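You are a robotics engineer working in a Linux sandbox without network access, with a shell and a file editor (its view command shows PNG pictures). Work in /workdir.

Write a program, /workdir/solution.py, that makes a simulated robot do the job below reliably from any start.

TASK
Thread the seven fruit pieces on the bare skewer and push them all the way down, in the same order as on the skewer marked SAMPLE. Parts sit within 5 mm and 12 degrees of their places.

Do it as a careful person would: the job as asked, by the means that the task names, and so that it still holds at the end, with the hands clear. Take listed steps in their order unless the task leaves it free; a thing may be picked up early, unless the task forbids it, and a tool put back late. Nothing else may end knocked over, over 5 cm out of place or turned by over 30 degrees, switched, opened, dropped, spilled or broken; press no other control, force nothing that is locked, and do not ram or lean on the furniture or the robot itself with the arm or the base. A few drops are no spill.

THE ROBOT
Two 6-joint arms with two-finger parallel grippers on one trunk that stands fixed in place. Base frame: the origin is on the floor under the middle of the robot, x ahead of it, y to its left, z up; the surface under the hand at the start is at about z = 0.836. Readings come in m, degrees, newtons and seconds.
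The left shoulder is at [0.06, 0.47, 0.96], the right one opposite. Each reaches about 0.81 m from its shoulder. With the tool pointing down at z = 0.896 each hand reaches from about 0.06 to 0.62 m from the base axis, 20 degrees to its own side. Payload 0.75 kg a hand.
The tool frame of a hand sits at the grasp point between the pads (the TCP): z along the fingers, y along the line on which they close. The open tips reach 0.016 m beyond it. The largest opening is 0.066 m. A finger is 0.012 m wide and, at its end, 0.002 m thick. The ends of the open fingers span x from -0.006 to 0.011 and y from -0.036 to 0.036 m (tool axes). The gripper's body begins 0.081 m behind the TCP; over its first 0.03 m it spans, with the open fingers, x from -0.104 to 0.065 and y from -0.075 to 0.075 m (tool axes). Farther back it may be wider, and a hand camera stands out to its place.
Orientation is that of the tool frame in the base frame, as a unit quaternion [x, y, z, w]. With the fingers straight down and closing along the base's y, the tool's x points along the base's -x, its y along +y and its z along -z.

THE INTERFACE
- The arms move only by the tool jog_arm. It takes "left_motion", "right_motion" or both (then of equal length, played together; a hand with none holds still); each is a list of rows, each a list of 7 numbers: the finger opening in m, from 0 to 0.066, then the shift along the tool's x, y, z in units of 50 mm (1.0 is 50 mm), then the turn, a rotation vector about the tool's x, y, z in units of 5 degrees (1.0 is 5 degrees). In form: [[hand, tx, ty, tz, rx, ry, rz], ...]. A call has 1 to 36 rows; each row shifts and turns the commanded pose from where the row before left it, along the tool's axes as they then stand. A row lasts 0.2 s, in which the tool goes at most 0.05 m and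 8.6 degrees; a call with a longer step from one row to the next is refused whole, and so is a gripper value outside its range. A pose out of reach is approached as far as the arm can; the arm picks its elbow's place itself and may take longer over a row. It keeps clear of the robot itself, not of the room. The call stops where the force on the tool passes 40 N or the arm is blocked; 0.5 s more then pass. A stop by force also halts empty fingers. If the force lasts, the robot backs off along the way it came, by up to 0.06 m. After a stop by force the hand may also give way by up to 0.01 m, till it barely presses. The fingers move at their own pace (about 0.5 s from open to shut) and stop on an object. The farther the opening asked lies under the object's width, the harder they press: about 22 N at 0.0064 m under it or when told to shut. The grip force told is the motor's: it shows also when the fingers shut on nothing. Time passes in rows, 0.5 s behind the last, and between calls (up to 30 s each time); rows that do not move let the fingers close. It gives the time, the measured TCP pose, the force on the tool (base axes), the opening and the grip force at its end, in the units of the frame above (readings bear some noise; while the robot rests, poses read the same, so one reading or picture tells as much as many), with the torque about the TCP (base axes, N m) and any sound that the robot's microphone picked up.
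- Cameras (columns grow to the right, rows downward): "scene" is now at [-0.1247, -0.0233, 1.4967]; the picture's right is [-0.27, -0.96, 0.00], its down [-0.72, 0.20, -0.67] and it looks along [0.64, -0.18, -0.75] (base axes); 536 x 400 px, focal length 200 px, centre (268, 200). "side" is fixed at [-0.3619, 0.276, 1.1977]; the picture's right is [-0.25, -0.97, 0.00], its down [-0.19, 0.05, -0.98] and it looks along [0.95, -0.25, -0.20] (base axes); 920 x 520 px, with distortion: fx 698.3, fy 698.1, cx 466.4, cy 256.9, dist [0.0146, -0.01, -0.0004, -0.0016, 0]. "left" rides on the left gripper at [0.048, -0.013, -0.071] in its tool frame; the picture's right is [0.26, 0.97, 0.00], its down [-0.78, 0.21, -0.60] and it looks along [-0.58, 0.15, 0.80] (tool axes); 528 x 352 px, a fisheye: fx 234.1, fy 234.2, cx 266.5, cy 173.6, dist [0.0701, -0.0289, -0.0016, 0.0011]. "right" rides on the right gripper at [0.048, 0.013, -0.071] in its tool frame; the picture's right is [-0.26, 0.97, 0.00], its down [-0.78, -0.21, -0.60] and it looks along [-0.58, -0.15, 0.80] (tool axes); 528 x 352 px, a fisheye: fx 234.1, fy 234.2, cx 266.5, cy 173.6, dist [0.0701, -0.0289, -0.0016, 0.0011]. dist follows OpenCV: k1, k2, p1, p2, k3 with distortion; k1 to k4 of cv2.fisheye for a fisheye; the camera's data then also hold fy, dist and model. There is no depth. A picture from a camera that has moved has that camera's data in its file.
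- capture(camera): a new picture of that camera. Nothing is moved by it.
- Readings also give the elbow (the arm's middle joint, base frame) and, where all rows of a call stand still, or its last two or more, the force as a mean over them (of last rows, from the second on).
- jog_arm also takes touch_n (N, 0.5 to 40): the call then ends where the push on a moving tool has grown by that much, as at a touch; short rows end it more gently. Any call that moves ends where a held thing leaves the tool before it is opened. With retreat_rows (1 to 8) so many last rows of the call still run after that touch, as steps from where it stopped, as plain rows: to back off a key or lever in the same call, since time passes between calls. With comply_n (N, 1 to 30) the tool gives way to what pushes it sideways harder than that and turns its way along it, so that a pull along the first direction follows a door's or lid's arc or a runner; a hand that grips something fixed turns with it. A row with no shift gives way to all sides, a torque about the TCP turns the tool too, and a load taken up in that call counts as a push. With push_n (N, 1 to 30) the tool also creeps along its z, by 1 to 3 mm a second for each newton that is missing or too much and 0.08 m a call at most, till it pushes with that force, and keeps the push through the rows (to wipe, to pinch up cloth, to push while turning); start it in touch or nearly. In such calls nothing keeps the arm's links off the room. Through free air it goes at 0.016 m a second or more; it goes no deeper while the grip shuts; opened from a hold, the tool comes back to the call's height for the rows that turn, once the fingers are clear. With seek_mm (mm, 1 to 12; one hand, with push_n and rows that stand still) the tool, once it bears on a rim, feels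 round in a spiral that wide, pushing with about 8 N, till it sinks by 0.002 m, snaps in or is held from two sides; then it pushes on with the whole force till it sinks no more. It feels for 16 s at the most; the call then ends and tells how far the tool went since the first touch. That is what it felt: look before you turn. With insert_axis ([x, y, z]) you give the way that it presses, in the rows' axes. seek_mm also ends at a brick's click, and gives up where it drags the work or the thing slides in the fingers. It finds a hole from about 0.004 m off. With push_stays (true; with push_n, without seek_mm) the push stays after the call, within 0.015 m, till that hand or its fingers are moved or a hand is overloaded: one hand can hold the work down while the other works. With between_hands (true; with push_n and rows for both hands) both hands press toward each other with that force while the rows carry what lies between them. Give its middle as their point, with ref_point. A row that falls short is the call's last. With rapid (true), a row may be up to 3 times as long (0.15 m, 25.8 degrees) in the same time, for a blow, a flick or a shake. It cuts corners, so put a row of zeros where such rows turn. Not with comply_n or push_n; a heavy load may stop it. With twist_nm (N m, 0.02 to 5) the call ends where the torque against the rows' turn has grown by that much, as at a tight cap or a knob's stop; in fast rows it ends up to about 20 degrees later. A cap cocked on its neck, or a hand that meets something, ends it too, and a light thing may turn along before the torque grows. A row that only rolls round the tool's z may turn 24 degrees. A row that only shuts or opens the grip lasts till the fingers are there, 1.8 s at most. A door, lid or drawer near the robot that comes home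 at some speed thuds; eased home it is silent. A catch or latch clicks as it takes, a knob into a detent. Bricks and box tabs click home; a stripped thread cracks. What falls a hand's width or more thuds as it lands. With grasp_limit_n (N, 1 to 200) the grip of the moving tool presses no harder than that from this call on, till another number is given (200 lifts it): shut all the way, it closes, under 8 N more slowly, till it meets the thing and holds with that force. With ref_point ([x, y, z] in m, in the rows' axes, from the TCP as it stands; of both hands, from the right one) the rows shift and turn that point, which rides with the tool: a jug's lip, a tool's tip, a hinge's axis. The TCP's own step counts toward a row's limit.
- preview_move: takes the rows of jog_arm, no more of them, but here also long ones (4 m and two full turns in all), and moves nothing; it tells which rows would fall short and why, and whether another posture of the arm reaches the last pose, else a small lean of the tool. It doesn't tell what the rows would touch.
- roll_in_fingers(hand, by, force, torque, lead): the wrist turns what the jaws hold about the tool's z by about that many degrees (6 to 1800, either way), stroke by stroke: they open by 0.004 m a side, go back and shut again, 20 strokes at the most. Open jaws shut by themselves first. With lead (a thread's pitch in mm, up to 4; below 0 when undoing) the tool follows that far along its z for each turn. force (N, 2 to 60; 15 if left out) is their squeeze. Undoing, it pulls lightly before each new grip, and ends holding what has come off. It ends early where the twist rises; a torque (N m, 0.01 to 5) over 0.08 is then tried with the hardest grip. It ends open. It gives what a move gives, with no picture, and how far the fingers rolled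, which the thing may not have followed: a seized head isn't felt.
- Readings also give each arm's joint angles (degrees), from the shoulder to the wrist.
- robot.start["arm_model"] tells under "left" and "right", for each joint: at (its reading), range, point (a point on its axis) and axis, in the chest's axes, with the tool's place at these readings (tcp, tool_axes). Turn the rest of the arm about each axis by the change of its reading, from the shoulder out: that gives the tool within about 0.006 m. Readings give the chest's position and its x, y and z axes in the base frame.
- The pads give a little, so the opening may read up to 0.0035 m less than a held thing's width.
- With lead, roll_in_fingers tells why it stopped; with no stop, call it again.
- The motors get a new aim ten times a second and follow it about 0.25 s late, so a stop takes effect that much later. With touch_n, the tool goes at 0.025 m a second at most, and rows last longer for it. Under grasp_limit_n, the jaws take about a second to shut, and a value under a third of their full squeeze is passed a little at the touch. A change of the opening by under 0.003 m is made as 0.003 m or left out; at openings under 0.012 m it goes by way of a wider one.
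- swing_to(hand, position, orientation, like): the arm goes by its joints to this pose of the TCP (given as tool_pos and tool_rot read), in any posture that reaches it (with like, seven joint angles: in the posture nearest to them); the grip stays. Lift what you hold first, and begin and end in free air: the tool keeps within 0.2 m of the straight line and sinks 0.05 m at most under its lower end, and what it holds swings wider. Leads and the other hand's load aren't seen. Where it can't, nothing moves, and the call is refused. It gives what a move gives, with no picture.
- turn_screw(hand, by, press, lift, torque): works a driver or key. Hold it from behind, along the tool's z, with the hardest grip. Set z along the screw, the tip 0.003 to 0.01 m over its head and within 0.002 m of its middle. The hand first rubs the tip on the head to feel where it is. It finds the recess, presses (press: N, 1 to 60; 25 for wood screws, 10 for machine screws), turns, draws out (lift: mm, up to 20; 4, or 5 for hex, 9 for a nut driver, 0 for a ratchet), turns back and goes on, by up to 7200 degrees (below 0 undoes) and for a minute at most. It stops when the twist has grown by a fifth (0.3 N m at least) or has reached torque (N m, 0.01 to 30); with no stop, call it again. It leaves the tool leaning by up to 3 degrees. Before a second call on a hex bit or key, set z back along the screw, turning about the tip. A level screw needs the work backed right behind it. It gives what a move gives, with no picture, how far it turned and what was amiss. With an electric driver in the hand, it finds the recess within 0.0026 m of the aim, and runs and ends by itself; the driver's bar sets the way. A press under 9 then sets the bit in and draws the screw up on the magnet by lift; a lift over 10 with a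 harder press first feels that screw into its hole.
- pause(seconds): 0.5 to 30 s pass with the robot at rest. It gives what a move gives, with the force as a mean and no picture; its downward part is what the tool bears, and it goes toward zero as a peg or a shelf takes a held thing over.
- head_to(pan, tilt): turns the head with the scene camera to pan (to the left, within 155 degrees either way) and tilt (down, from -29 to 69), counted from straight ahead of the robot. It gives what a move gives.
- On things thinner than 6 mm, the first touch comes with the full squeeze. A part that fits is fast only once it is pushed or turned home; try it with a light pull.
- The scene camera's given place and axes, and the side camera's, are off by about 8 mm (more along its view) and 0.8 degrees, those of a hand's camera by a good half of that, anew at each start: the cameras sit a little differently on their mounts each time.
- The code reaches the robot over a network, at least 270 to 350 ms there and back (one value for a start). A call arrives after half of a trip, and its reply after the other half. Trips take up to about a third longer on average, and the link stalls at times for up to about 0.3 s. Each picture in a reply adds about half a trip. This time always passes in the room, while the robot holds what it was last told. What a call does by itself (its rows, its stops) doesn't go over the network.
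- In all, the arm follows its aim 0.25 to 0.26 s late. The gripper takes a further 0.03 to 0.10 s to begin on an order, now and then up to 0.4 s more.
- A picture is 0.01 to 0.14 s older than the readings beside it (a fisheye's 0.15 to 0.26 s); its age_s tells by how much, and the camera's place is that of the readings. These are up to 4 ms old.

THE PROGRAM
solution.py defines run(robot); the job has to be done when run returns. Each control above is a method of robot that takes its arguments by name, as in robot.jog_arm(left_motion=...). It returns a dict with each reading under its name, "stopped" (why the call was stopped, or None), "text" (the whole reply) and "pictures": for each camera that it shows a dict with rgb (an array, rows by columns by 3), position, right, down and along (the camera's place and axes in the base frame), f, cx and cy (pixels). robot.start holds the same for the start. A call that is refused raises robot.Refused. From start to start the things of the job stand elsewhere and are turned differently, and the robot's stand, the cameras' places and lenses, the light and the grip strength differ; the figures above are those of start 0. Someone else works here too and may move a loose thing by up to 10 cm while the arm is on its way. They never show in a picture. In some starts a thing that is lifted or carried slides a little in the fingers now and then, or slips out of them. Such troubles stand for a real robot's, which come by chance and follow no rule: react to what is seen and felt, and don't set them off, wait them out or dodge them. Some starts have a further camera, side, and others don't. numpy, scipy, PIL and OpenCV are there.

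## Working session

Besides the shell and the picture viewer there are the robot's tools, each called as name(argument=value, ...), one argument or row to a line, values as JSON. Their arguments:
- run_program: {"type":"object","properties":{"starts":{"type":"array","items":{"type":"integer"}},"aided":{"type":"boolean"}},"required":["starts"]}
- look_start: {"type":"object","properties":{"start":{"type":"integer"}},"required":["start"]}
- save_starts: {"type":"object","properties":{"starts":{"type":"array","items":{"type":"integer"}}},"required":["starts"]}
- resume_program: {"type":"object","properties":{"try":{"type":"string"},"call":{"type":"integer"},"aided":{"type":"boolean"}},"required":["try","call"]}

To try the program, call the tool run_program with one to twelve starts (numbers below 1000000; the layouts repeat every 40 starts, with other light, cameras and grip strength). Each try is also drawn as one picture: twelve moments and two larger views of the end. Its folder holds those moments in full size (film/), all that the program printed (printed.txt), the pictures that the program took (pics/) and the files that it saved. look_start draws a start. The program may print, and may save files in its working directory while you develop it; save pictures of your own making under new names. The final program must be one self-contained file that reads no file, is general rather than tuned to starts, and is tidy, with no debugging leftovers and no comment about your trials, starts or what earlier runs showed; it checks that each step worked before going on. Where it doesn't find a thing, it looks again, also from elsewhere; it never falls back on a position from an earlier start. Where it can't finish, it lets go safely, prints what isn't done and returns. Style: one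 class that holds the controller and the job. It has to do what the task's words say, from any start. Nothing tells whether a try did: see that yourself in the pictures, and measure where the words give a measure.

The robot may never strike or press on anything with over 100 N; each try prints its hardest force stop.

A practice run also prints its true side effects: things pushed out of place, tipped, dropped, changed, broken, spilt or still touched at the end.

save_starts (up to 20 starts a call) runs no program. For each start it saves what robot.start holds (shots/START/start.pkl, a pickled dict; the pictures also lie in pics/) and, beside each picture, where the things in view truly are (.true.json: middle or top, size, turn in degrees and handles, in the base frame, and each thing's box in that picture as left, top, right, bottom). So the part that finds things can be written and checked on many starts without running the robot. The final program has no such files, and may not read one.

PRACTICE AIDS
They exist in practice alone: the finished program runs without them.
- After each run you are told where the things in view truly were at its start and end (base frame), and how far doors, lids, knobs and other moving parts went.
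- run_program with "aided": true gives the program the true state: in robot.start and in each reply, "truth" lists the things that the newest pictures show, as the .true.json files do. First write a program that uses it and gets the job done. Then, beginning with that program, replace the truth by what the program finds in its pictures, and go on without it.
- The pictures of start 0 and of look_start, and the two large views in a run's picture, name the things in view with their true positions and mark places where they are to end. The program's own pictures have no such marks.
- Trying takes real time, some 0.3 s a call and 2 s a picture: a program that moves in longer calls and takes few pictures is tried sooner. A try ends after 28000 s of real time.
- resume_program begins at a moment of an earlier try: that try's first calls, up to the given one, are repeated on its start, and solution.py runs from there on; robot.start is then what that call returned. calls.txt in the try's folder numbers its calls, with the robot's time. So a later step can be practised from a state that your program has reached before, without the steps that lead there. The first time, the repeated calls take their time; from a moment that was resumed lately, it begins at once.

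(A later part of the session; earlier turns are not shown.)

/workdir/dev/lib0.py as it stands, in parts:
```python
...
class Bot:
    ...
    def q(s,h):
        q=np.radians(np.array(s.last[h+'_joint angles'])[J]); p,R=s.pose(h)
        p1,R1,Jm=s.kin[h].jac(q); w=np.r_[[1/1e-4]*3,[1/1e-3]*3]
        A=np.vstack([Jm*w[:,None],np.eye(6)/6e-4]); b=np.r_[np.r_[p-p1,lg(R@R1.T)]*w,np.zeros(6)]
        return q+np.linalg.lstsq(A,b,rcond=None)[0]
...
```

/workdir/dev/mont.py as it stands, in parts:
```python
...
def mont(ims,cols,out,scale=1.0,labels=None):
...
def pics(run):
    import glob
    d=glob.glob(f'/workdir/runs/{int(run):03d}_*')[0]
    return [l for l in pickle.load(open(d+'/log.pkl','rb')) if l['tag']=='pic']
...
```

```bash
cd /workdir; cat dev/lib0.py; cat dev/mont.py; cat dev/build.py; cat dev/e7.py
```

```text
import numpy as np, time, pickle, cv2
from scipy.spatial.transform import Rotation as Rot
J=[0,1,3,4,5,6]
AM={'left': {'at': [60.76, 19.51, 0.0, 61.44, 0.02, 100.31, 60.47], 'range': [[-175.0, 175.0], [-104.0, 70.0], [0.0, 0.0], [2.0, 178.0], [-175.0, 175.0], [-105.0, 126.0], [-175.0, 175.0]], 'point': [[0.06, 0.47, -0.0481], [0.06, 0.47, 0.0], [0.06, 0.47, 0.0], [0.1363, 0.3336, 0.2629], [0.2328, 0.1613, 0.2944], [0.2811, 0.0751, 0.3101], [0.2799, 0.0771, 0.2054]], 'axis': [[0.0, 0.0, -1.0], [0.8726, 0.4885, 0.0], [0.0, 0.0, 0.0], [0.8726, 0.4885, 0.0], [-0.4824, 0.8617, -0.1573], [0.8726, 0.4884, -0.0003], [0.011, -0.019, 0.9998]], 'slides': [False, False, False, False, False, False, False], 'tcp': [0.279, 0.0789, 0.1104], 'tool_axes': [[-0.9999, 0.0042, 0.0103], [0.0044, 0.9998, 0.019], [-0.0102, 0.019, -0.9998]]}, 'right': {'at': [39.57, 3.33, 0.0, 83.67, 0.13, 94.13, 39.35], 'range': [[-175.0, 175.0], [-104.0, 70.0], [0.0, 0.0], [2.0, 178.0], [-175.0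, 175.0], [-105.0, 126.0], [-175.0, 175.0]], 'point': [[0.06, -0.47, -0.048], [0.06, -0.47, 0.0], [0.06, -0.47, 0.0], [0.1192, -0.421, 0.296], [0.2732, -0.2938, 0.3065], [0.3502, -0.2302, 0.3118], [0.3484, -0.2313, 0.2071]], 'axis': [[0.0, 0.0, 1.0], [-0.637, 0.7709, 0.0], [0.0, 0.0, 0.0], [-0.637, 0.7709, 0.0], [0.7698, 0.6361, 0.0525], [-0.6371, 0.7708, 0.0023], [-0.0166, -0.0107, -0.9998]], 'slides': [False, False, False, False, False, False, False], 'tcp': [0.3469, -0.2323, 0.1121], 'tool_axes': [[-0.9999, -0.0032, 0.0158], [-0.0033, 0.9999, -0.0106], [-0.0158, -0.0107, -0.9998]]}}
def rv(v): return cv2.Rodrigues(np.asarray(v,float))[0]
def lg(R): return Rot.from_matrix(R).as_rotvec()
class Kin:
    def __init__(s,m,chest=(0,0,0.96)):
        s.q0=np.radians(np.array(m['at'])[J]); s.pt=np.array(m['point'])[J]+chest
        s.ax=np.array(m['axis'])[J]; s.ax/=np.linalg.norm(s.ax,axis=1)[:,None]
        s.p0=np.array(m['tcp'])+chest
        u,_,v=np.linalg.svd(np.array(m['tool_axes']).T); s.R0=u@v
        s.lim=np.radians(np.array(m['range'])[J])
    def chain(s,q):
        R=np.eye(3); t=np.zeros(3); P=[];A=[]
        for i in range(6):
            P.append(R@s.pt[i]+t); A.append(R@s.ax[i])
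            Ri=rv(s.ax[i]*(q[i]-s.q0[i])); t=t+R@(s.pt[i]-Ri@s.pt[i]); R=R@Ri
        return R@s.p0+t,R@s.R0,np.array(P),np.array(A)
    def fk(s,q): return s.chain(q)[:2]
    def jac(s,q):
        p,R,P,A=s.chain(q); return p,R,np.vstack([np.cross(A,p-P).T,A.T])
    def ik(s,p,R,q):
        q=np.array(q,float)
        for _ in range(60):
            p1,R1,Jm=s.jac(q); e=np.r_[p-p1,lg(R@R1.T)]
            if np.abs(e).max()<1e-6: break
            d=np.linalg.solve(Jm.T@Jm+1e-6*np.eye(6),Jm.T@e); q+=d*min(1,0.3/np.abs(d).max())
        return q,np.abs(e).max()
def toolR(az,tilt,roll=0):
    R=np.diag([-1.,1,-1])
    return rv([0,0,np.radians(az)])@rv([0,-np.radians(tilt),0])@R@rv([0,0,np.radians(roll)])
class Bot:
    def __init__(s,robot):
        s.r=robot; s.last=robot.start; s.log=[]
        s.kin={h:Kin(robot.start.get('arm_model',AM)[h]) for h in ('left','right')}
        s.cmd={h:s.pose(h) for h in ('left','right')}; s.grip={'left':.066,'right':.066}
    def pose(s,h): return np.array(s.last[h+'_tool_pos']),Rot.from_quat(s.last[h+'_tool_rot']).as_matrix()
    def q(s,h):
        q=np.radians(np.array(s.last[h+'_joint angles'])[J]); p,R=s.pose(h)
        p1,R1,Jm=s.kin[h].jac(q); w=np.r_[[1/1e-4]*3,[1/1e-3]*3]
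        A=np.vstack([Jm*w[:,None],np.eye(6)/6e-4]); b=np.r_[np.r_[p-p1,lg(R@R1.T)]*w,np.zeros(6)]
        return q+np.linalg.lstsq(A,b,rcond=None)[0]
    def rec(s,tag,r,**k):
        if 'clock' in r: s.last=r
        s.log.append(dict(tag=tag,r={a:b for a,b in r.items() if a!='pictures'},cmd=dict(s.cmd),**k))
    def swing(s,h,p,R,**k):
        r=s.r.swing_to(hand=h,position=list(map(float,p)),orientation=Rot.from_matrix(R).as_quat().tolist(),**k)
        s.cmd[h]=(np.array(p,float),R); s.rec('swing',r); return r
    def rows(s,h,poses,grip=None,tag='jog',**k):
        if grip is not None: s.grip[h]=grip
        p0,R0=s.cmd[h]; rows=[]
        for p,R in poses:
            rows.append([s.grip[h],*(R0.T@(p-p0)/0.05),*(np.degrees(lg(R0.T@R))/5)]); p0,R0=p,R
        r=s.r.jog_arm(**{h+'_motion':np.array(rows).tolist()},**k); s.cmd[h]=(p0,R0); s.rec(tag,r); return r
    def line(s,h,p,R=None,step=0.03,grip=None,hold=0,**k):
        p0,R0=s.cmd[h]; p=np.array(p,float); R=R0 if R is None else R; w=lg(R0.T@R)
        n=int(max(1,np.ceil(np.linalg.norm(p-p0)/step),np.ceil(np.degrees(np.linalg.norm(w))/7)))
        return s.rows(h,[(p0+(p-p0)*i/n,R0@rv(w*i/n)) for i in range(1,n+1)]+[(p,R)]*hold,grip,**k)
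    def snap(s,cam,tag=''):
        r=s.r.capture(camera=cam); pic=r['pictures'][cam]
        s.log.append(dict(tag='pic',name=tag,cam=cam,pic=pic,truth=r.get('truth'),r={a:b for a,b in s.last.items() if a!='pictures'},cmd=dict(s.cmd)))
        return pic
    def save(s): pickle.dump(s.log,open('log.pkl','wb'))
    def goto(s,h,p,R,n=2,**k):
        p=np.array(p,float); s.line(h,p+[0,0,0.008],R,**k)
        for _ in range(n):
            pm,Rm=s.pose(h); pc,Rc=s.cmd[h]
            s.line(h,pc+(p-pm)*0.8,rv(lg(R@Rm.T)*0.5)@Rc)
class Cam:
    def __init__(s,pic):
        s.rgb=pic['rgb']; s.p=np.array(pic['position'],float)
        u,_,v=np.linalg.svd(np.array([pic['right'],pic['down'],pic['along']]).T); s.R=u@v
        s.f=np.array([pic['f'],pic.get('fy',pic['f'])]); s.c=np.array([pic['cx'],pic['cy']]); s.model=pic.get('model'); s.k=np.array(pic.get('dist',np.zeros(5)))
    def projc(s,X):
        X=np.asarray(X,float)
        if s.model=='fisheye':
            r=np.hypot(X[...,0],X[...,1])+1e-12; t=np.arctan2(r,X[...,2]); t2=t*t; k=s.k
            d=t*(1+t2*(k[0]+t2*(k[1]+t2*(k[2]+t2*k[3]))))
            return X[...,:2]*(d/r)[...,None]*s.f+s.c
        x=X[...,0]/X[...,2]; y=X[...,1]/X[...,2]; r2=x*x+y*y; k=s.k; g=1+r2*(k[0]+r2*(k[1]+r2*k[4]))
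        return np.stack([x*g+2*k[2]*x*y+k[3]*(r2+2*x*x),y*g+k[2]*(r2+2*y*y)+2*k[3]*x*y],-1)*s.f+s.c
    def proj(s,X): return s.projc((np.asarray(X)-s.p)@s.R)
    def rayc(s,uv):
        m=(np.asarray(uv,float)-s.c)/s.f
        if s.model=='fisheye':
            d=np.linalg.norm(m,axis=-1)+1e-12; t=d.copy(); k=s.k
            for _ in range(10):
                t2=t*t; t=d/(1+t2*(k[0]+t2*(k[1]+t2*(k[2]+t2*k[3]))))
            return np.concatenate([m*(np.sin(t)/d)[...,None],np.cos(t)[...,None]],-1)
        v=np.concatenate([m,np.ones(m.shape[:-1]+(1,))],-1); return v/np.linalg.norm(v,axis=-1,keepdims=True)
    def ray(s,uv): return s.rayc(uv)@s.R.T
    def onz(s,uv,z):
        d=s.ray(uv); return s.p+d*((z-s.p[2])/d[...,2])[...,None]
def find(r,name,near):
    T=[t for t in r['truth'] if name in t['name']]
    return min(T,key=lambda t:np.linalg.norm(np.array(t['centre'])-near)) if T else None
def st(b,h,tag,name=None):
    r=b.last; p,R=b.pose(h); s=''
    if name:
        t=find(r,name,p); k=find(r,'bare',p)
        if t: s=f" piece {t['centre']} t{t['tilt']} y{t['yaw']} in tool {(R.T@(t['centre']-p)*1000).round(0)}"
        if k: s+=f" sk {k['centre']} t{k['tilt']}"
    print(tag,r['clock'],r[h+'_tool_pos'],'F',r[h+'_wrist_force'],'w',r[h+'_grip_width'],r[h+'_grasp_force'],r['stopped'] or '',s)
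import sys,pickle,cv2,numpy as np
def mont(ims,cols,out,scale=1.0,labels=None):
    h=max(i.shape[0] for i in ims); w=max(i.shape[1] for i in ims)
    rows=(len(ims)+cols-1)//cols; M=np.zeros((rows*h,cols*w,3),np.uint8)
    for k,i in enumerate(ims):
        i=np.ascontiguousarray(i).copy()
        cv2.putText(i,str(labels[k] if labels else k),(3,14),0,0.5,(255,0,255),1,cv2.LINE_AA)
        M[k//cols*h:k//cols*h+i.shape[0],k%cols*w:k%cols*w+i.shape[1]]=i
    if scale!=1: M=cv2.resize(M,None,fx=scale,fy=scale,interpolation=cv2.INTER_CUBIC if scale>1 else cv2.INTER_AREA)
    cv2.imwrite(out,M[...,::-1])
def pics(run):
    import glob
    d=glob.glob(f'/workdir/runs/{int(run):03d}_*')[0]
    return [l for l in pickle.load(open(d+'/log.pkl','rb')) if l['tag']=='pic']
if __name__=='__main__':
    P=pics(sys.argv[1]); idx=eval(sys.argv[2]); cols=int(sys.argv[3]); sc=float(sys.argv[4]) if len(sys.argv)>4 else 1
    crop=eval(sys.argv[5]) if len(sys.argv)>5 else None
    ims=[P[i]['pic']['rgb'] for i in idx]
    if crop: ims=[i[crop[1]:crop[3],crop[0]:crop[2]] for i in ims]
    mont(ims,cols,'/workdir/v.png',sc,[f"{i} {P[i]['name']}" for i in idx])
import sys
parts=sys.argv[1:]
open('/workdir/solution.py','w').write(''.join(open('/workdir/dev/'+p).read() for p in parts))
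def run(robot):
    b=Bot(robot); h='right'; K=b.kin[h]; rng=np.random.default_rng(0)
    def go(qs,tag,q):
        qs=[(K.ik(*b.cmd[h],q)[0]+qs[0])/2]+list(qs); b.rows(h,[K.fk(x) for x in qs]); b.log[-1].update(qc=q,qm=b.q(h),seq=tag)
    try:
        b.line('left',[0.25,0.35,1.1])
        p,R=np.array([0.40,-0.13,1.13]),toolR(42,35)
        b.swing(h,p,R); q0,e=K.ik(p,R,b.q(h)); S=np.radians([1,-1,-1,1,-1,1.])
        for tag in 'BCDEF':
            for i in range(10):
                q=q0+np.radians(rng.uniform(-0.7,0.7,6))
                if tag=='B': qs=[q+S*[0.6,1.2,1.2,0.9,0.9,0.9]*a for a in (1,1,-.8,-.8,.6,.6,-.4,-.4,.2,.2,0)]
                if tag=='C': qs=[q-S*a for a in (2,2,2,1.6,1.2,0.9,0.6,0.3,0)]
                if tag=='D': qs=[q-S*a for a in (1.8,1.8,1.8,0)]
                if tag=='E': qs=[q-S*a*[1.2,1.8,1.8,1.2,1.2,1.2] for a in (1,1,1,0.5,0)]
                if tag=='F': qs=[q+S*[0.5,1.0,1.0,0.8,0.8,0.8]*a*(-1)**j for j,a in enumerate(np.linspace(1.0,0,14))]
                go(qs,tag,q)
                if tag=='D' and i<6: b.snap(h)
        for i in range(8):
            q=q0+np.radians(2)*(np.eye(6)[[0,3,4,5][i//2]])*(-1)**i
            go([q,q,q,q0],'G',q0); b.snap(h)
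    finally: b.save()
```

```bash
cd /workdir; ls start0/pics; cat start0/pics/000_scene.json | head -50; python3 -c "
import json
t=json.load(open('shots/0/pics/000_scene.true.json'))
for x in t if isinstance(t,list) else t['things']: print(x)
"
```

```text
000_left.json
000_left.png
000_right.json
000_right.png
000_scene.json
000_scene.png
000_side.json
000_side.png
{"position": [-0.1247, -0.0233, 1.4967], "right": [-0.2729, -0.962, 0.0], "down": [-0.718, 0.2037, -0.6656], "along": [0.6403, -0.1816, -0.7463], "f": 200.4, "cx": 268.0, "cy": 200.0, "age_s": 0.052}{'name': 'pineapple half with the bare skewer', 'centre': [0.48, -0.226, 0.955], 'size': [0.122, 0.122, 0.23], 'yaw': 108.0, 'tilt': 0, 'foot_top_z': [0.84, 1.07], 'box': [261, 171, 289, 206]}
{'name': 'pineapple wedge', 'centre': [0.527, 0.177, 0.85], 'size': [0.032, 0.034, 0.019], 'yaw': 52.0, 'tilt': 0, 'foot_top_z': [0.84, 0.859], 'box': [175, 200, 185, 208]}
{'name': 'watermelon cube', 'centre': [0.446, 0.051, 0.858], 'size': [0.027, 0.027, 0.019], 'yaw': 103.0, 'tilt': 0, 'foot_top_z': [0.848, 0.867], 'box': [208, 207, 217, 216]}
{'name': 'banana slice', 'centre': [0.54, -0.009, 0.858], 'size': [0.03, 0.03, 0.019], 'yaw': -104.0, 'tilt': 0, 'foot_top_z': [0.848, 0.867], 'box': [220, 189, 228, 196]}
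{'name': 'pineapple wedge', 'centre': [0.541, 0.04, 0.858], 'size': [0.032, 0.034, 0.019], 'yaw': 95.0, 'tilt': 0, 'foot_top_z': [0.848, 0.867], 'box': [209, 191, 217, 199]}
{'name': 'honeydew cube', 'centre': [0.41, 0.161, 0.85], 'size': [0.027, 0.027, 0.019], 'yaw': -174.0, 'tilt': 0, 'foot_top_z': [0.84, 0.859], 'box': [180, 221, 189, 231]}
{'name': 'watermelon cube', 'centre': [0.498, 0.118, 0.858], 'size': [0.027, 0.027, 0.019], 'yaw': 68.0, 'tilt': 0, 'foot_top_z': [0.848, 0.867], 'box': [190, 202, 199, 210]}
{'name': 'pineapple wedge', 'centre': [0.419, -0.017, 0.858], 'size': [0.032, 0.034, 0.019], 'yaw': 20.0, 'tilt': 0, 'foot_top_z': [0.848, 0.867], 'box': [225, 208, 234, 218]}
{'name': 'sample fruit skewer', 'centre': [0.505, -0.38, 0.955], 'size': [0.122, 0.122, 0.23], 'yaw': -90.0, 'tilt': 0, 'foot_top_z': [0.84, 1.07], 'box': [291, 153, 319, 194]}
{'name': 'small white fruit board', 'centre': [0.48, 0.025, 0.844], 'size': [0.2, 0.19, 0.008], 'yaw': -90.0, 'tilt': 0, 'foot_top_z': [0.84, 0.848], 'box': [193, 187, 245, 229]}
{'name': 'kitchen scale tare button', 'centre': [0.624, -0.415, 0.859], 'handles': [[0.624, -0.415, 0.86]], 'moves': 'slides', 'axis': [0.0, -0.01, -1.0], 'now': -0.0, 'shut_open': [0.0, 0.002]}
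{'name': 'measuring jug', 'centre': [0.695, -0.165, 0.913], 'size': [0.173, 0.12, 0.145], 'yaw': -110.0, 'tilt': 0, 'foot_top_z': [0.84, 0.985], 'handles': [[0.667, -0.241, 0.92]], 'box': [232, 137, 268, 174]}
{'name': 'ice lolly mould', 'centre': [0.667, 0.105, 0.888], 'size': [0.052, 0.033, 0.088], 'yaw': -90.0, 'tilt': 0, 'foot_top_z': [0.844, 0.932]}
{'name': 'ice lolly mould', 'centre': [0.667, 0.165, 0.888], 'size': [0.052, 0.033, 0.088], 'yaw': -90.0, 'tilt': 0, 'foot_top_z': [0.844, 0.932]}
{'name': 'lolly stick', 'centre': [0.674, -0.052, 0.844], 'size': [0.01, 0.114, 0.002], 'yaw': -89.0, 'tilt': 0, 'foot_top_z': [0.843, 0.845], 'box': [227, 167, 232, 182]}
{'name': 'kitchen scale', 'centre': [0.71, -0.36, 0.849], 'size': [0.17, 0.22, 0.018], 'yaw': -90.0, 'tilt': 0, 'foot_top_z': [0.839, 0.858], 'box': [272, 147, 301, 173]}
```

View /workdir/start0/pics/000_side.png

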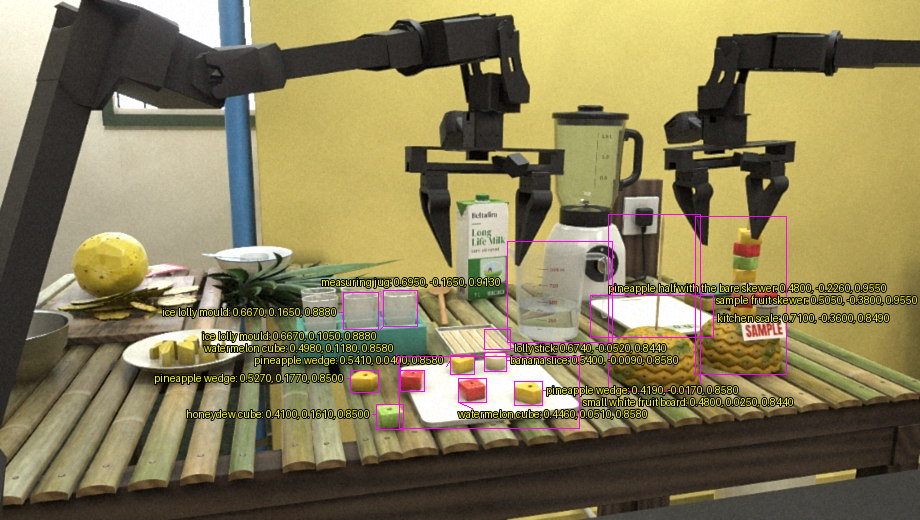

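```bash
cd /workdir/dev; python3 -c "
from mont import *
for r in (5,6,7,8,12,13):
    try:
        P=pics(r); print(r,len(P),[(i,p['cam'][0],p['name']) for i,p in enumerate(P)])
    except Exception as e: print(r,e)
"; cat e5.py e6.py
```

```text
5 0 []
6 18 [(0, 'l', 'start'), (1, 'l', ''), (2, 'l', ''), (3, 'l', ''), (4, 'l', ''), (5, 'l', ''), (6, 'l', ''), (7, 'l', ''), (8, 'l', ''), (9, 'r', ''), (10, 'r', ''), (11, 'r', ''), (12, 'r', ''), (13, 'r', ''), (14, 'r', ''), (15, 's', ''), (16, 'r', ''), (17, 'r', '')]
7 12 [(0, 'r', ''), (1, 'r', ''), (2, 'r', ''), (3, 'r', ''), (4, 'r', ''), (5, 'r', ''), (6, 'r', ''), (7, 'r', ''), (8, 'r', ''), (9, 'l', ''), (10, 'r', ''), (11, 's', '')]
8 12 [(0, 'r', ''), (1, 'r', ''), (2, 'r', ''), (3, 'r', ''), (4, 'r', ''), (5, 'r', ''), (6, 'r', ''), (7, 'r', ''), (8, 'r', ''), (9, 'l', ''), (10, 'r', ''), (11, 's', '')]
12 0 []
13 14 [(0, 'r', ''), (1, 'r', ''), (2, 'r', ''), (3, 'r', ''), (4, 'r', ''), (5, 'r', ''), (6, 'r', ''), (7, 'r', ''), (8, 'r', ''), (9, 'r', ''), (10, 'r', ''), (11, 'r', ''), (12, 'r', ''), (13, 'r', '')]
def run(robot):
    b=Bot(robot); h='right'
    b.cmd[h]=(b.pose(h)[0]+[0,0,0.003],b.pose(h)[1]); b.grip[h]=0.045
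    try:
        R=b.pose(h)[1]; P=np.array(find(b.last,'water',b.pose(h)[0])['centre'])
        b.line(h,b.cmd[h][0]+[0,0,0.01]); b.goto(h,P-R@[0.005,0,0.010],R); st(b,h,'al','water'); b.snap('left');b.snap(h)
        b.line(h,b.cmd[h][0],grip=0,hold=6,grasp_limit_n=8); st(b,h,'shut','water');b.snap('left');b.snap(h)
        for i in range(12):
            b.line(h,b.cmd[h][0]-[0,0,0.006],step=0.003); st(b,h,'dn','water')
            if i%3==2: b.snap('left');b.snap(h)
        b.line(h,b.cmd[h][0],grip=0.045,hold=3); st(b,h,'open','water');b.snap('left');b.snap(h)
        b.line(h,b.cmd[h][0],hold=8); st(b,h,'open','water'); b.snap('side')
    finally: b.save()
def run(robot):
    b=Bot(robot); h='right'
    b.cmd[h]=(b.pose(h)[0]+[0,0,0.003],b.pose(h)[1]); b.grip[h]=0.045
    try:
        R=toolR(35,62); P=np.array(find(b.last,'water',b.pose(h)[0])['centre'])
        b.line(h,b.cmd[h][0]+[0,0,0.03]); b.goto(h,P+[0,0,0.028]-R@[0.003,0,0.008],R); st(b,h,'al','water'); b.snap('left');b.snap(h)
        b.line(h,b.cmd[h][0],grip=0.013,hold=3); st(b,h,'shut','water');b.snap('left');b.snap(h)
        for i in range(15):
            b.line(h,b.cmd[h][0]-[0,0,0.01],step=0.004); st(b,h,'dn','water')
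            if i%3==2: b.snap('left');b.snap(h)
        b.snap('side')
        b.line(h,b.cmd[h][0]+[0,0,0.03],grip=0.045,hold=3); st(b,h,'open','water');b.snap('left');b.snap(h)
    finally: b.save()
```

```bash
cd /workdir/dev; python3 mont.py 13 "[0,1,2,3,5,7,9,11,13]" 3 1; cp ../v.png ../v1.png; python3 mont.py 8 "[0,2,4,5,6,7,8,9,10]" 3 1
```

```text
(no output)
```

View /workdir/v1.png

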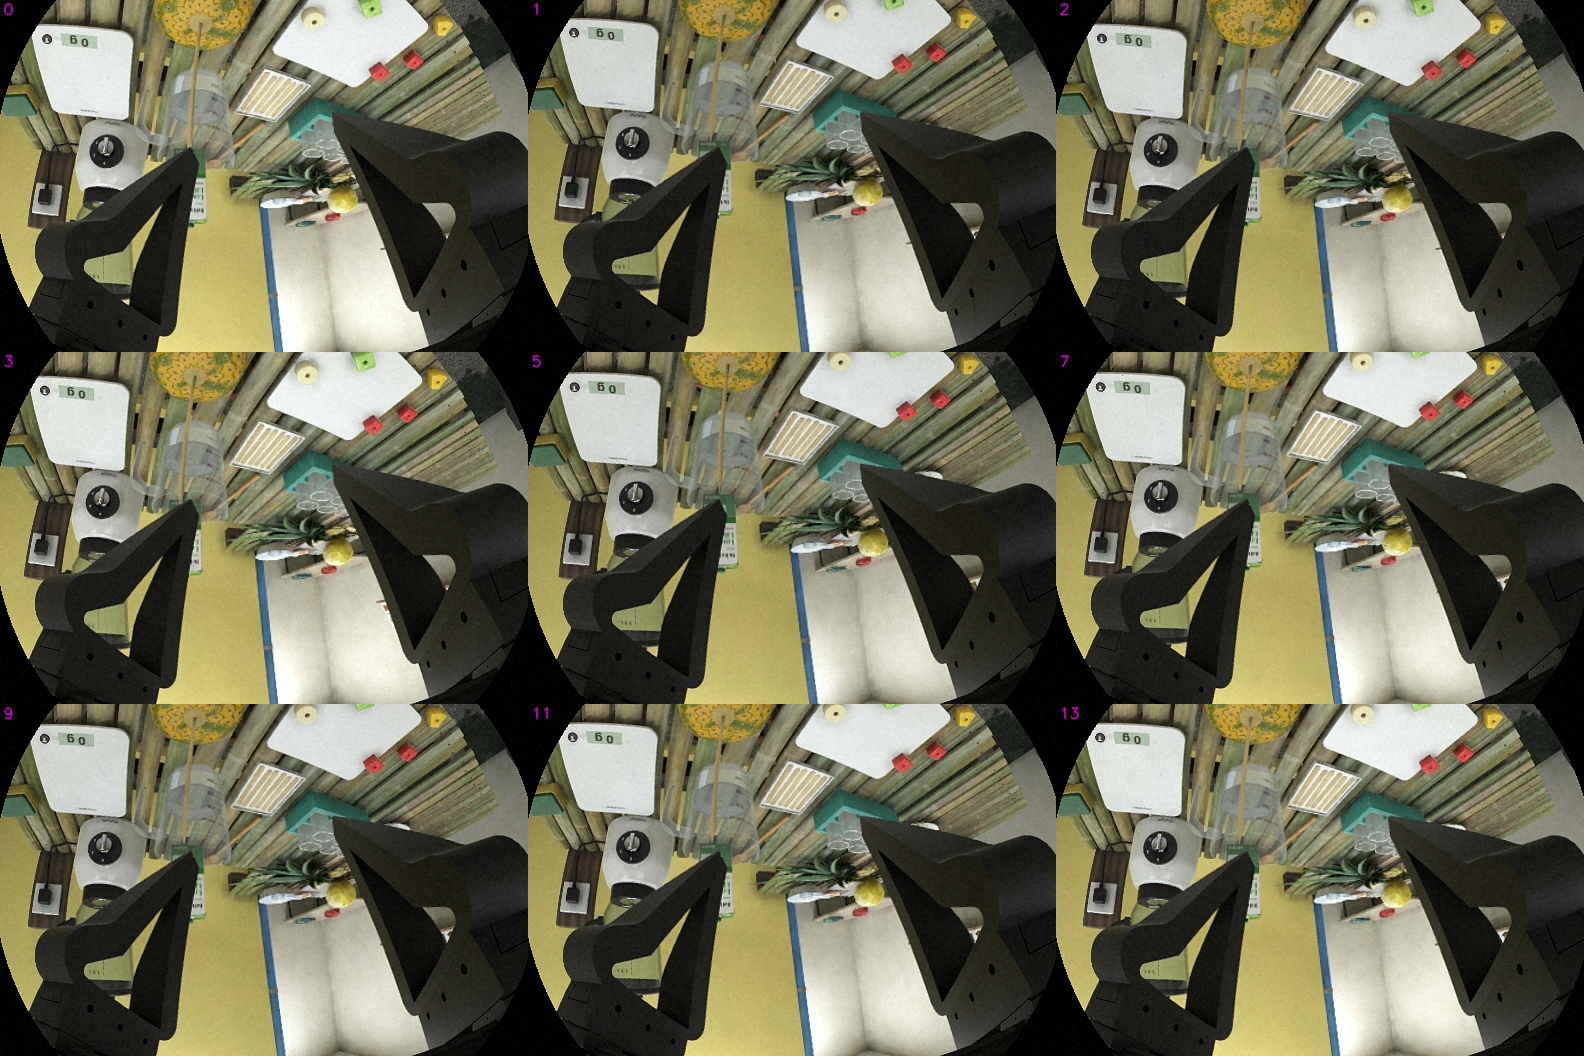

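View /workdir/v.png

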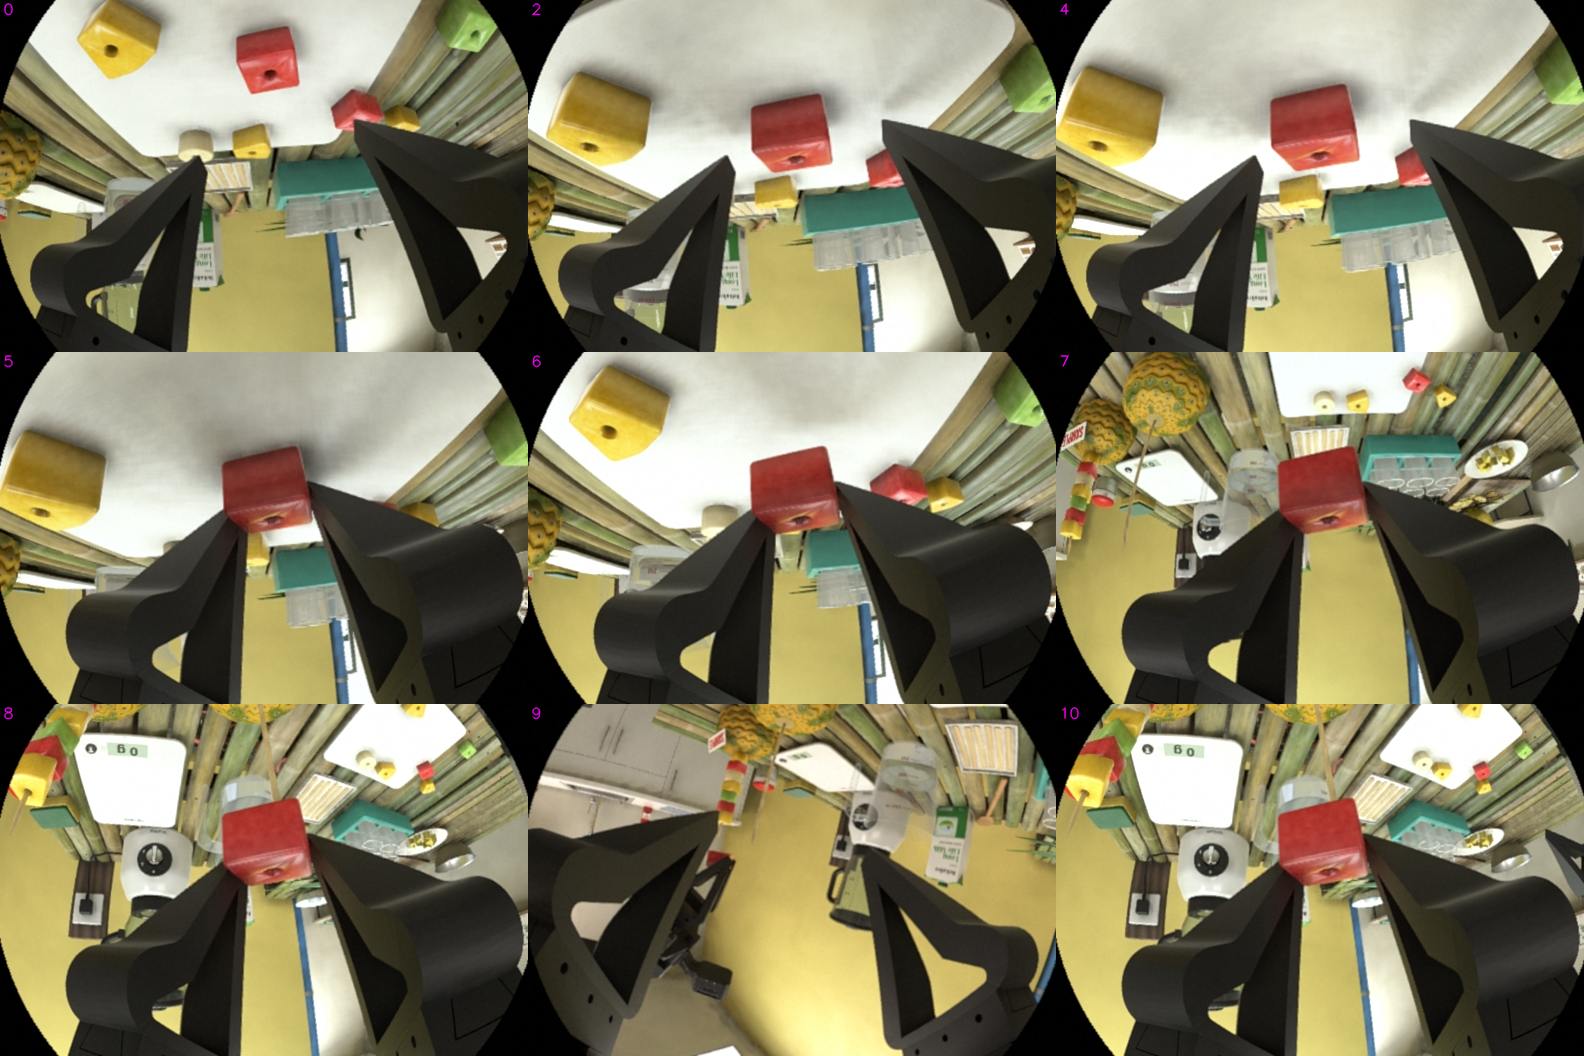

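```bash
cd /workdir/dev; python3 -c "
from mont import *
P=pics(8); Q=pics(6); R=pics(7)
ims=[P[0]['pic']['rgb'][0:110,60:190],P[2]['pic']['rgb'][60:170,10:140],P[6]['pic']['rgb'][5:115,25:155],P[0]['pic']['rgb'][100:210,160:290],P[7]['pic']['rgb'][85:195,205:335],P[0]['pic']['rgb'][0:110,200:330]]
mont(ims,3,'/workdir/v.png',4)
mont([q['pic']['rgb'] for q in Q[1:15]][:12],3,'/workdir/v1.png',1)
print(P[0]['r']['right_tool_pos'],[ (t['name'],t['centre'],t['yaw']) for t in P[0]['truth']])
"
```

```text
[0.4392, 0.0497, 0.9209] [('pineapple half with the bare skewer', [0.48, -0.226, 0.955], 108.0), ('pineapple wedge', [0.527, 0.177, 0.85], 52.0), ('watermelon cube', [0.446, 0.051, 0.858], 103.0), ('banana slice', [0.54, -0.009, 0.858], -104.0), ('pineapple wedge', [0.541, 0.04, 0.858], 95.0), ('honeydew cube', [0.41, 0.161, 0.85], -174.0), ('watermelon cube', [0.498, 0.118, 0.858], 68.0), ('pineapple wedge', [0.419, -0.017, 0.858], 20.0), ('small white fruit board', [0.48, 0.025, 0.844], -90.0), ('ice lolly mould', [0.667, 0.105, 0.888], -90.0), ('lolly stick', [0.675, 0.022, 0.844], -90.0), ('lolly stick', [0.673, -0.008, 0.844], -91.0), ('lolly stick', [0.677, 0.007, 0.844], -89.0), ('small dish', [0.675, -0.015, 0.845], -90.0), ('lolly stick', [0.674, -0.023, 0.844], -89.0), ('ice lolly mould', [0.667, 0.165, 0.888], -90.0)]
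```

View /workdir/v.png

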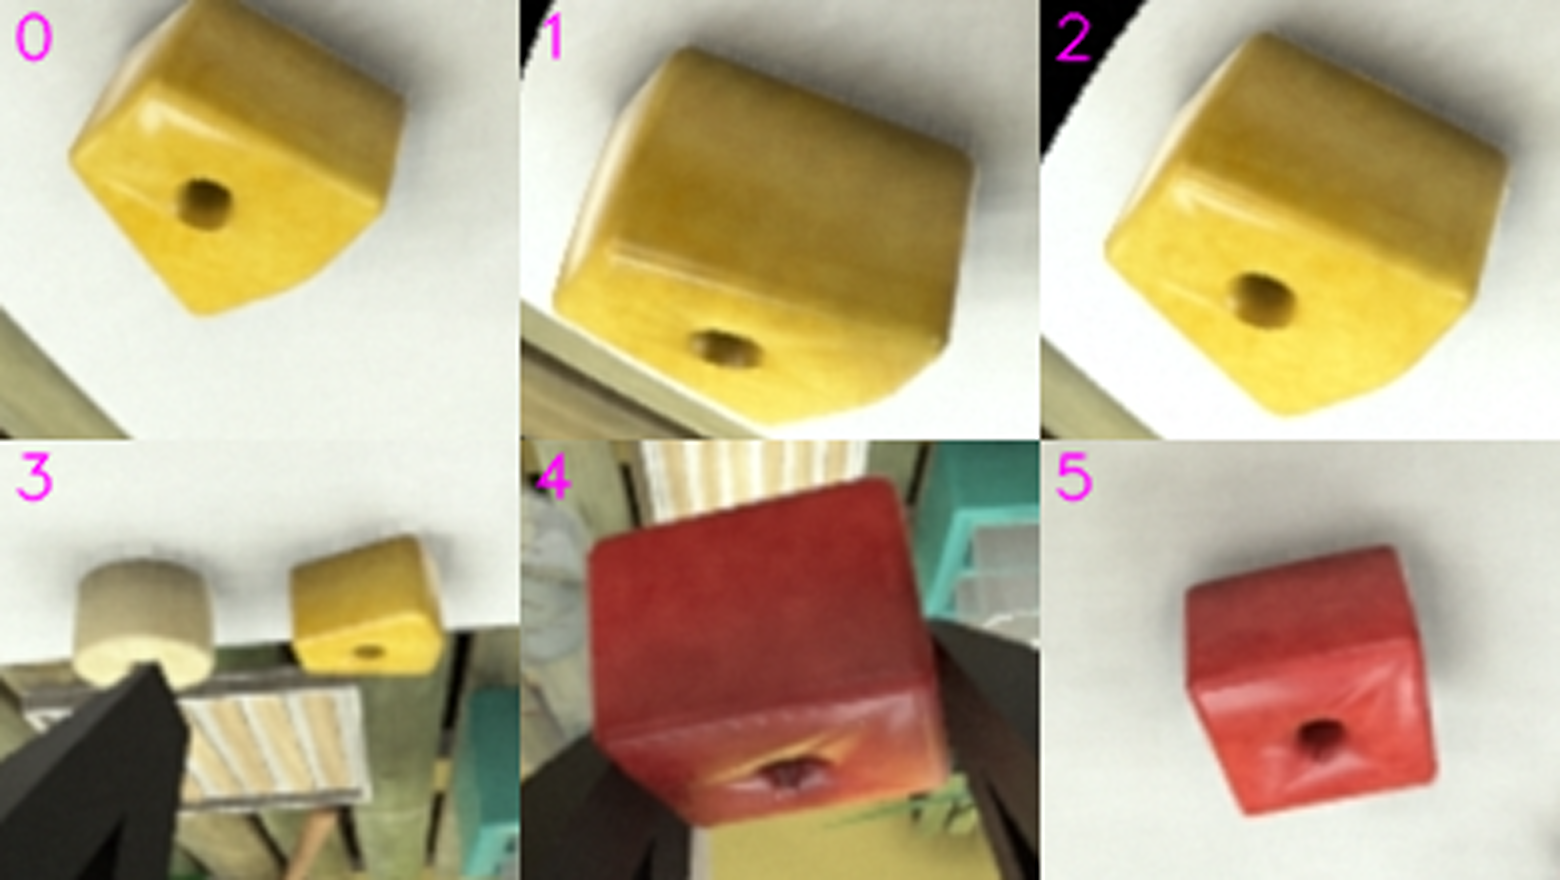

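View /workdir/v1.png

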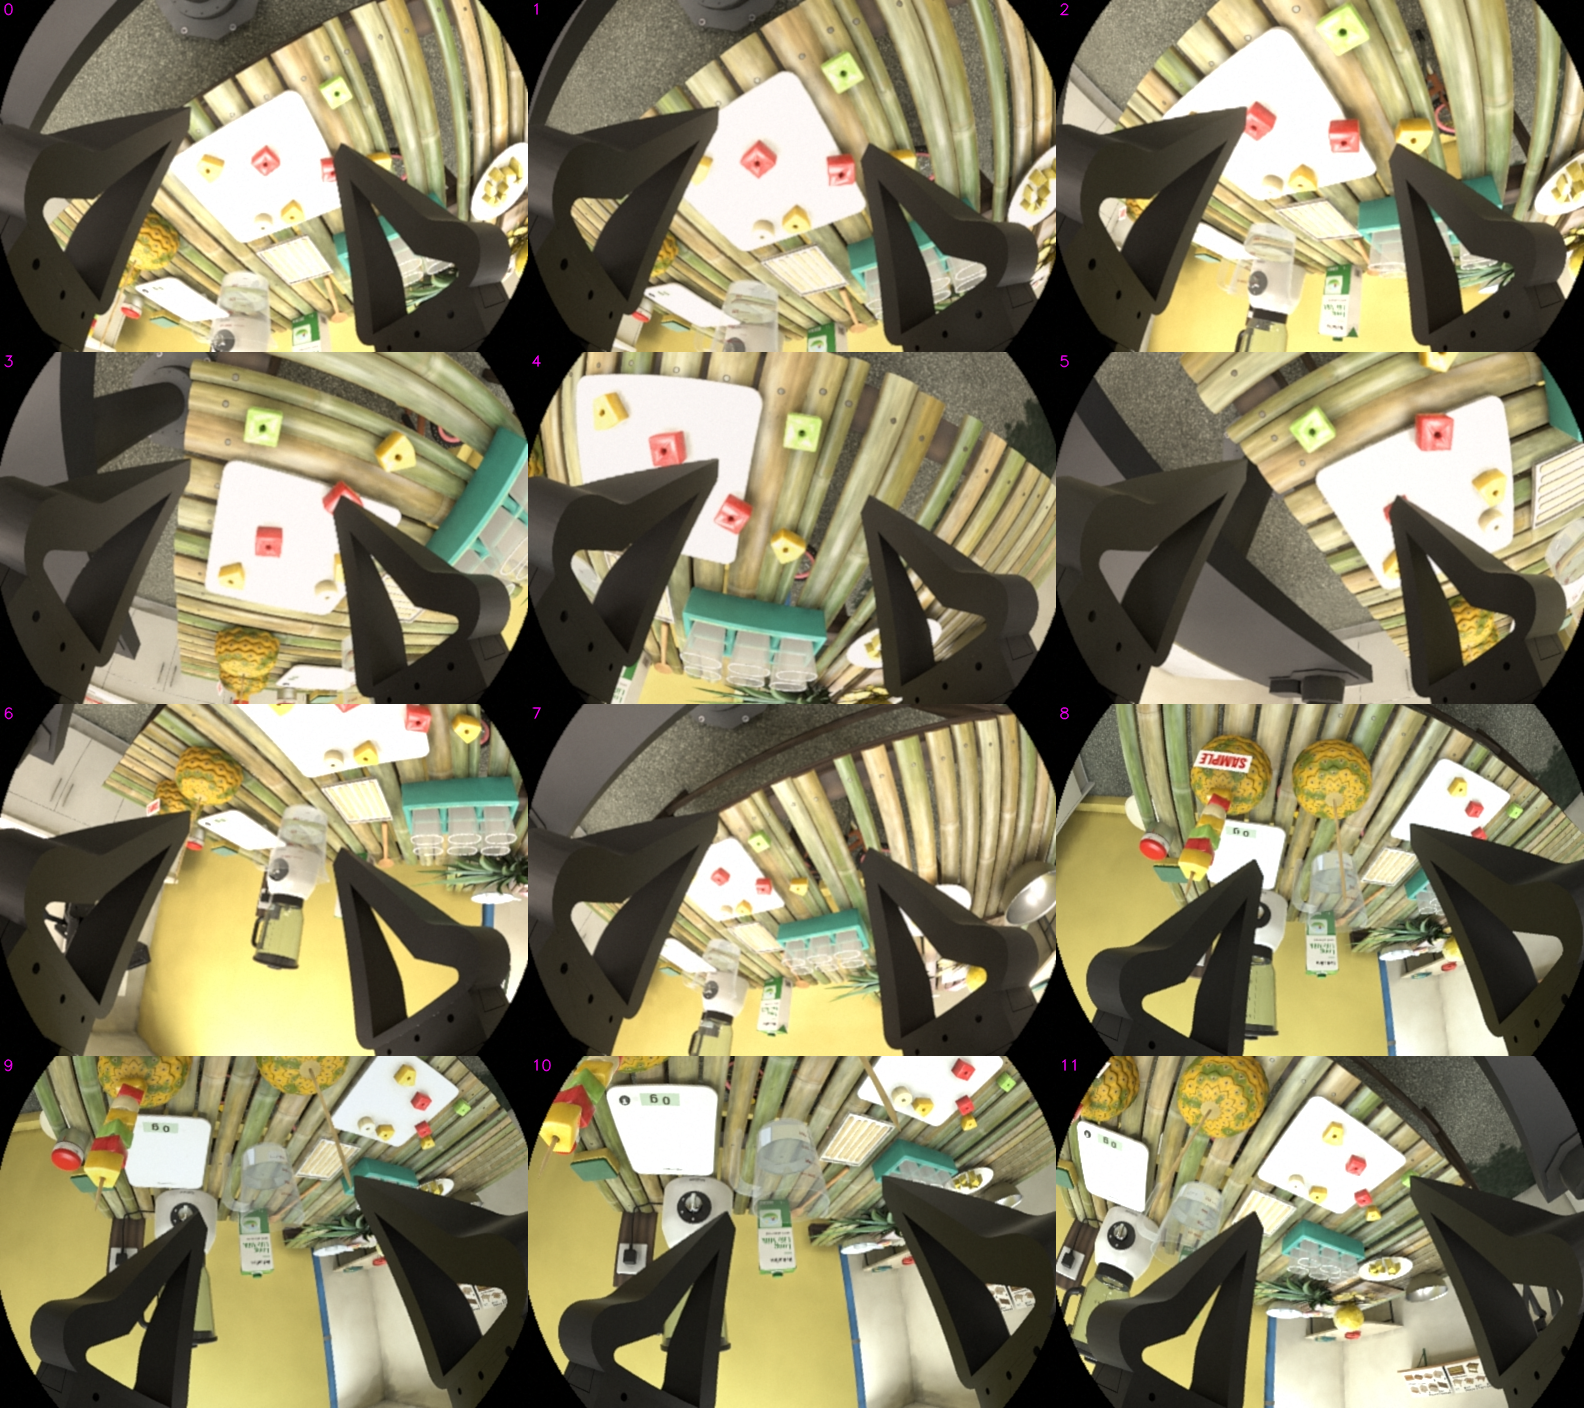

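```bash
cd /workdir; df -h . | tail -1; ls runs/008_start0 runs/008_start0/pics | head -60; head -20 runs/008_start0/calls.txt; python3 - <<'E'
import pickle,numpy as np
for s in range(40):
    d=pickle.load(open(f'shots/{s}/start.pkl','rb'))
    import json
    T=json.load(open(f'shots/{s}/pics/000_scene.true.json'))
    g=lambda n:[t['centre'][:2]+[t['tilt']] for t in T if n in t['name']]
    print(s,d['left_tool_pos'],d['right_tool_pos'],g('bare'),g('sample'),g('board'))
E
```

```text
/dev/vda        252G  1.8G   80G   3% /
runs/008_start0:
calls.txt
film
film.png
log.pkl
pics
printed.txt
solution.py

runs/008_start0/pics:
000_left.json
000_left.png
000_right.json
000_right.png
000_scene.json
000_scene.png
000_side.json
000_side.png
010_right.json
010_right.png
015_right.json
015_right.png
019_right.json
019_right.png
024_right.json
024_right.png
026_right.json
026_right.png
029_right.json
029_right.png
031_right.json
031_right.png
034_right.json
034_right.png
039_right.json
039_right.png
044_left.json
044_left.png
045_right.json
045_right.png
046_side.json
046_side.png
1 2.8 s jog_arm
2 5.0 s jog_arm
3 7.6 s jog_arm
4 9.1 s jog_arm
5 10.1 s jog_arm
6 11.2 s jog_arm
7 12.3 s jog_arm
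8 12.6 s capture
9 14.0 s jog_arm
10 15.1 s jog_arm
11 16.2 s jog_arm
12 16.6 s capture
13 17.9 s jog_arm
14 19.0 s jog_arm
15 20.1 s jog_arm
16 20.6 s capture
17 21.8 s jog_arm
18 23.1 s jog_arm
19 24.2 s jog_arm
20 24.6 s captureTraceback (most recent call last):
  File "<stdin>", line 7, in <module>
  File "<stdin>", line 6, in <lambda>
TypeError: string indices must be integers, not 'str'
```

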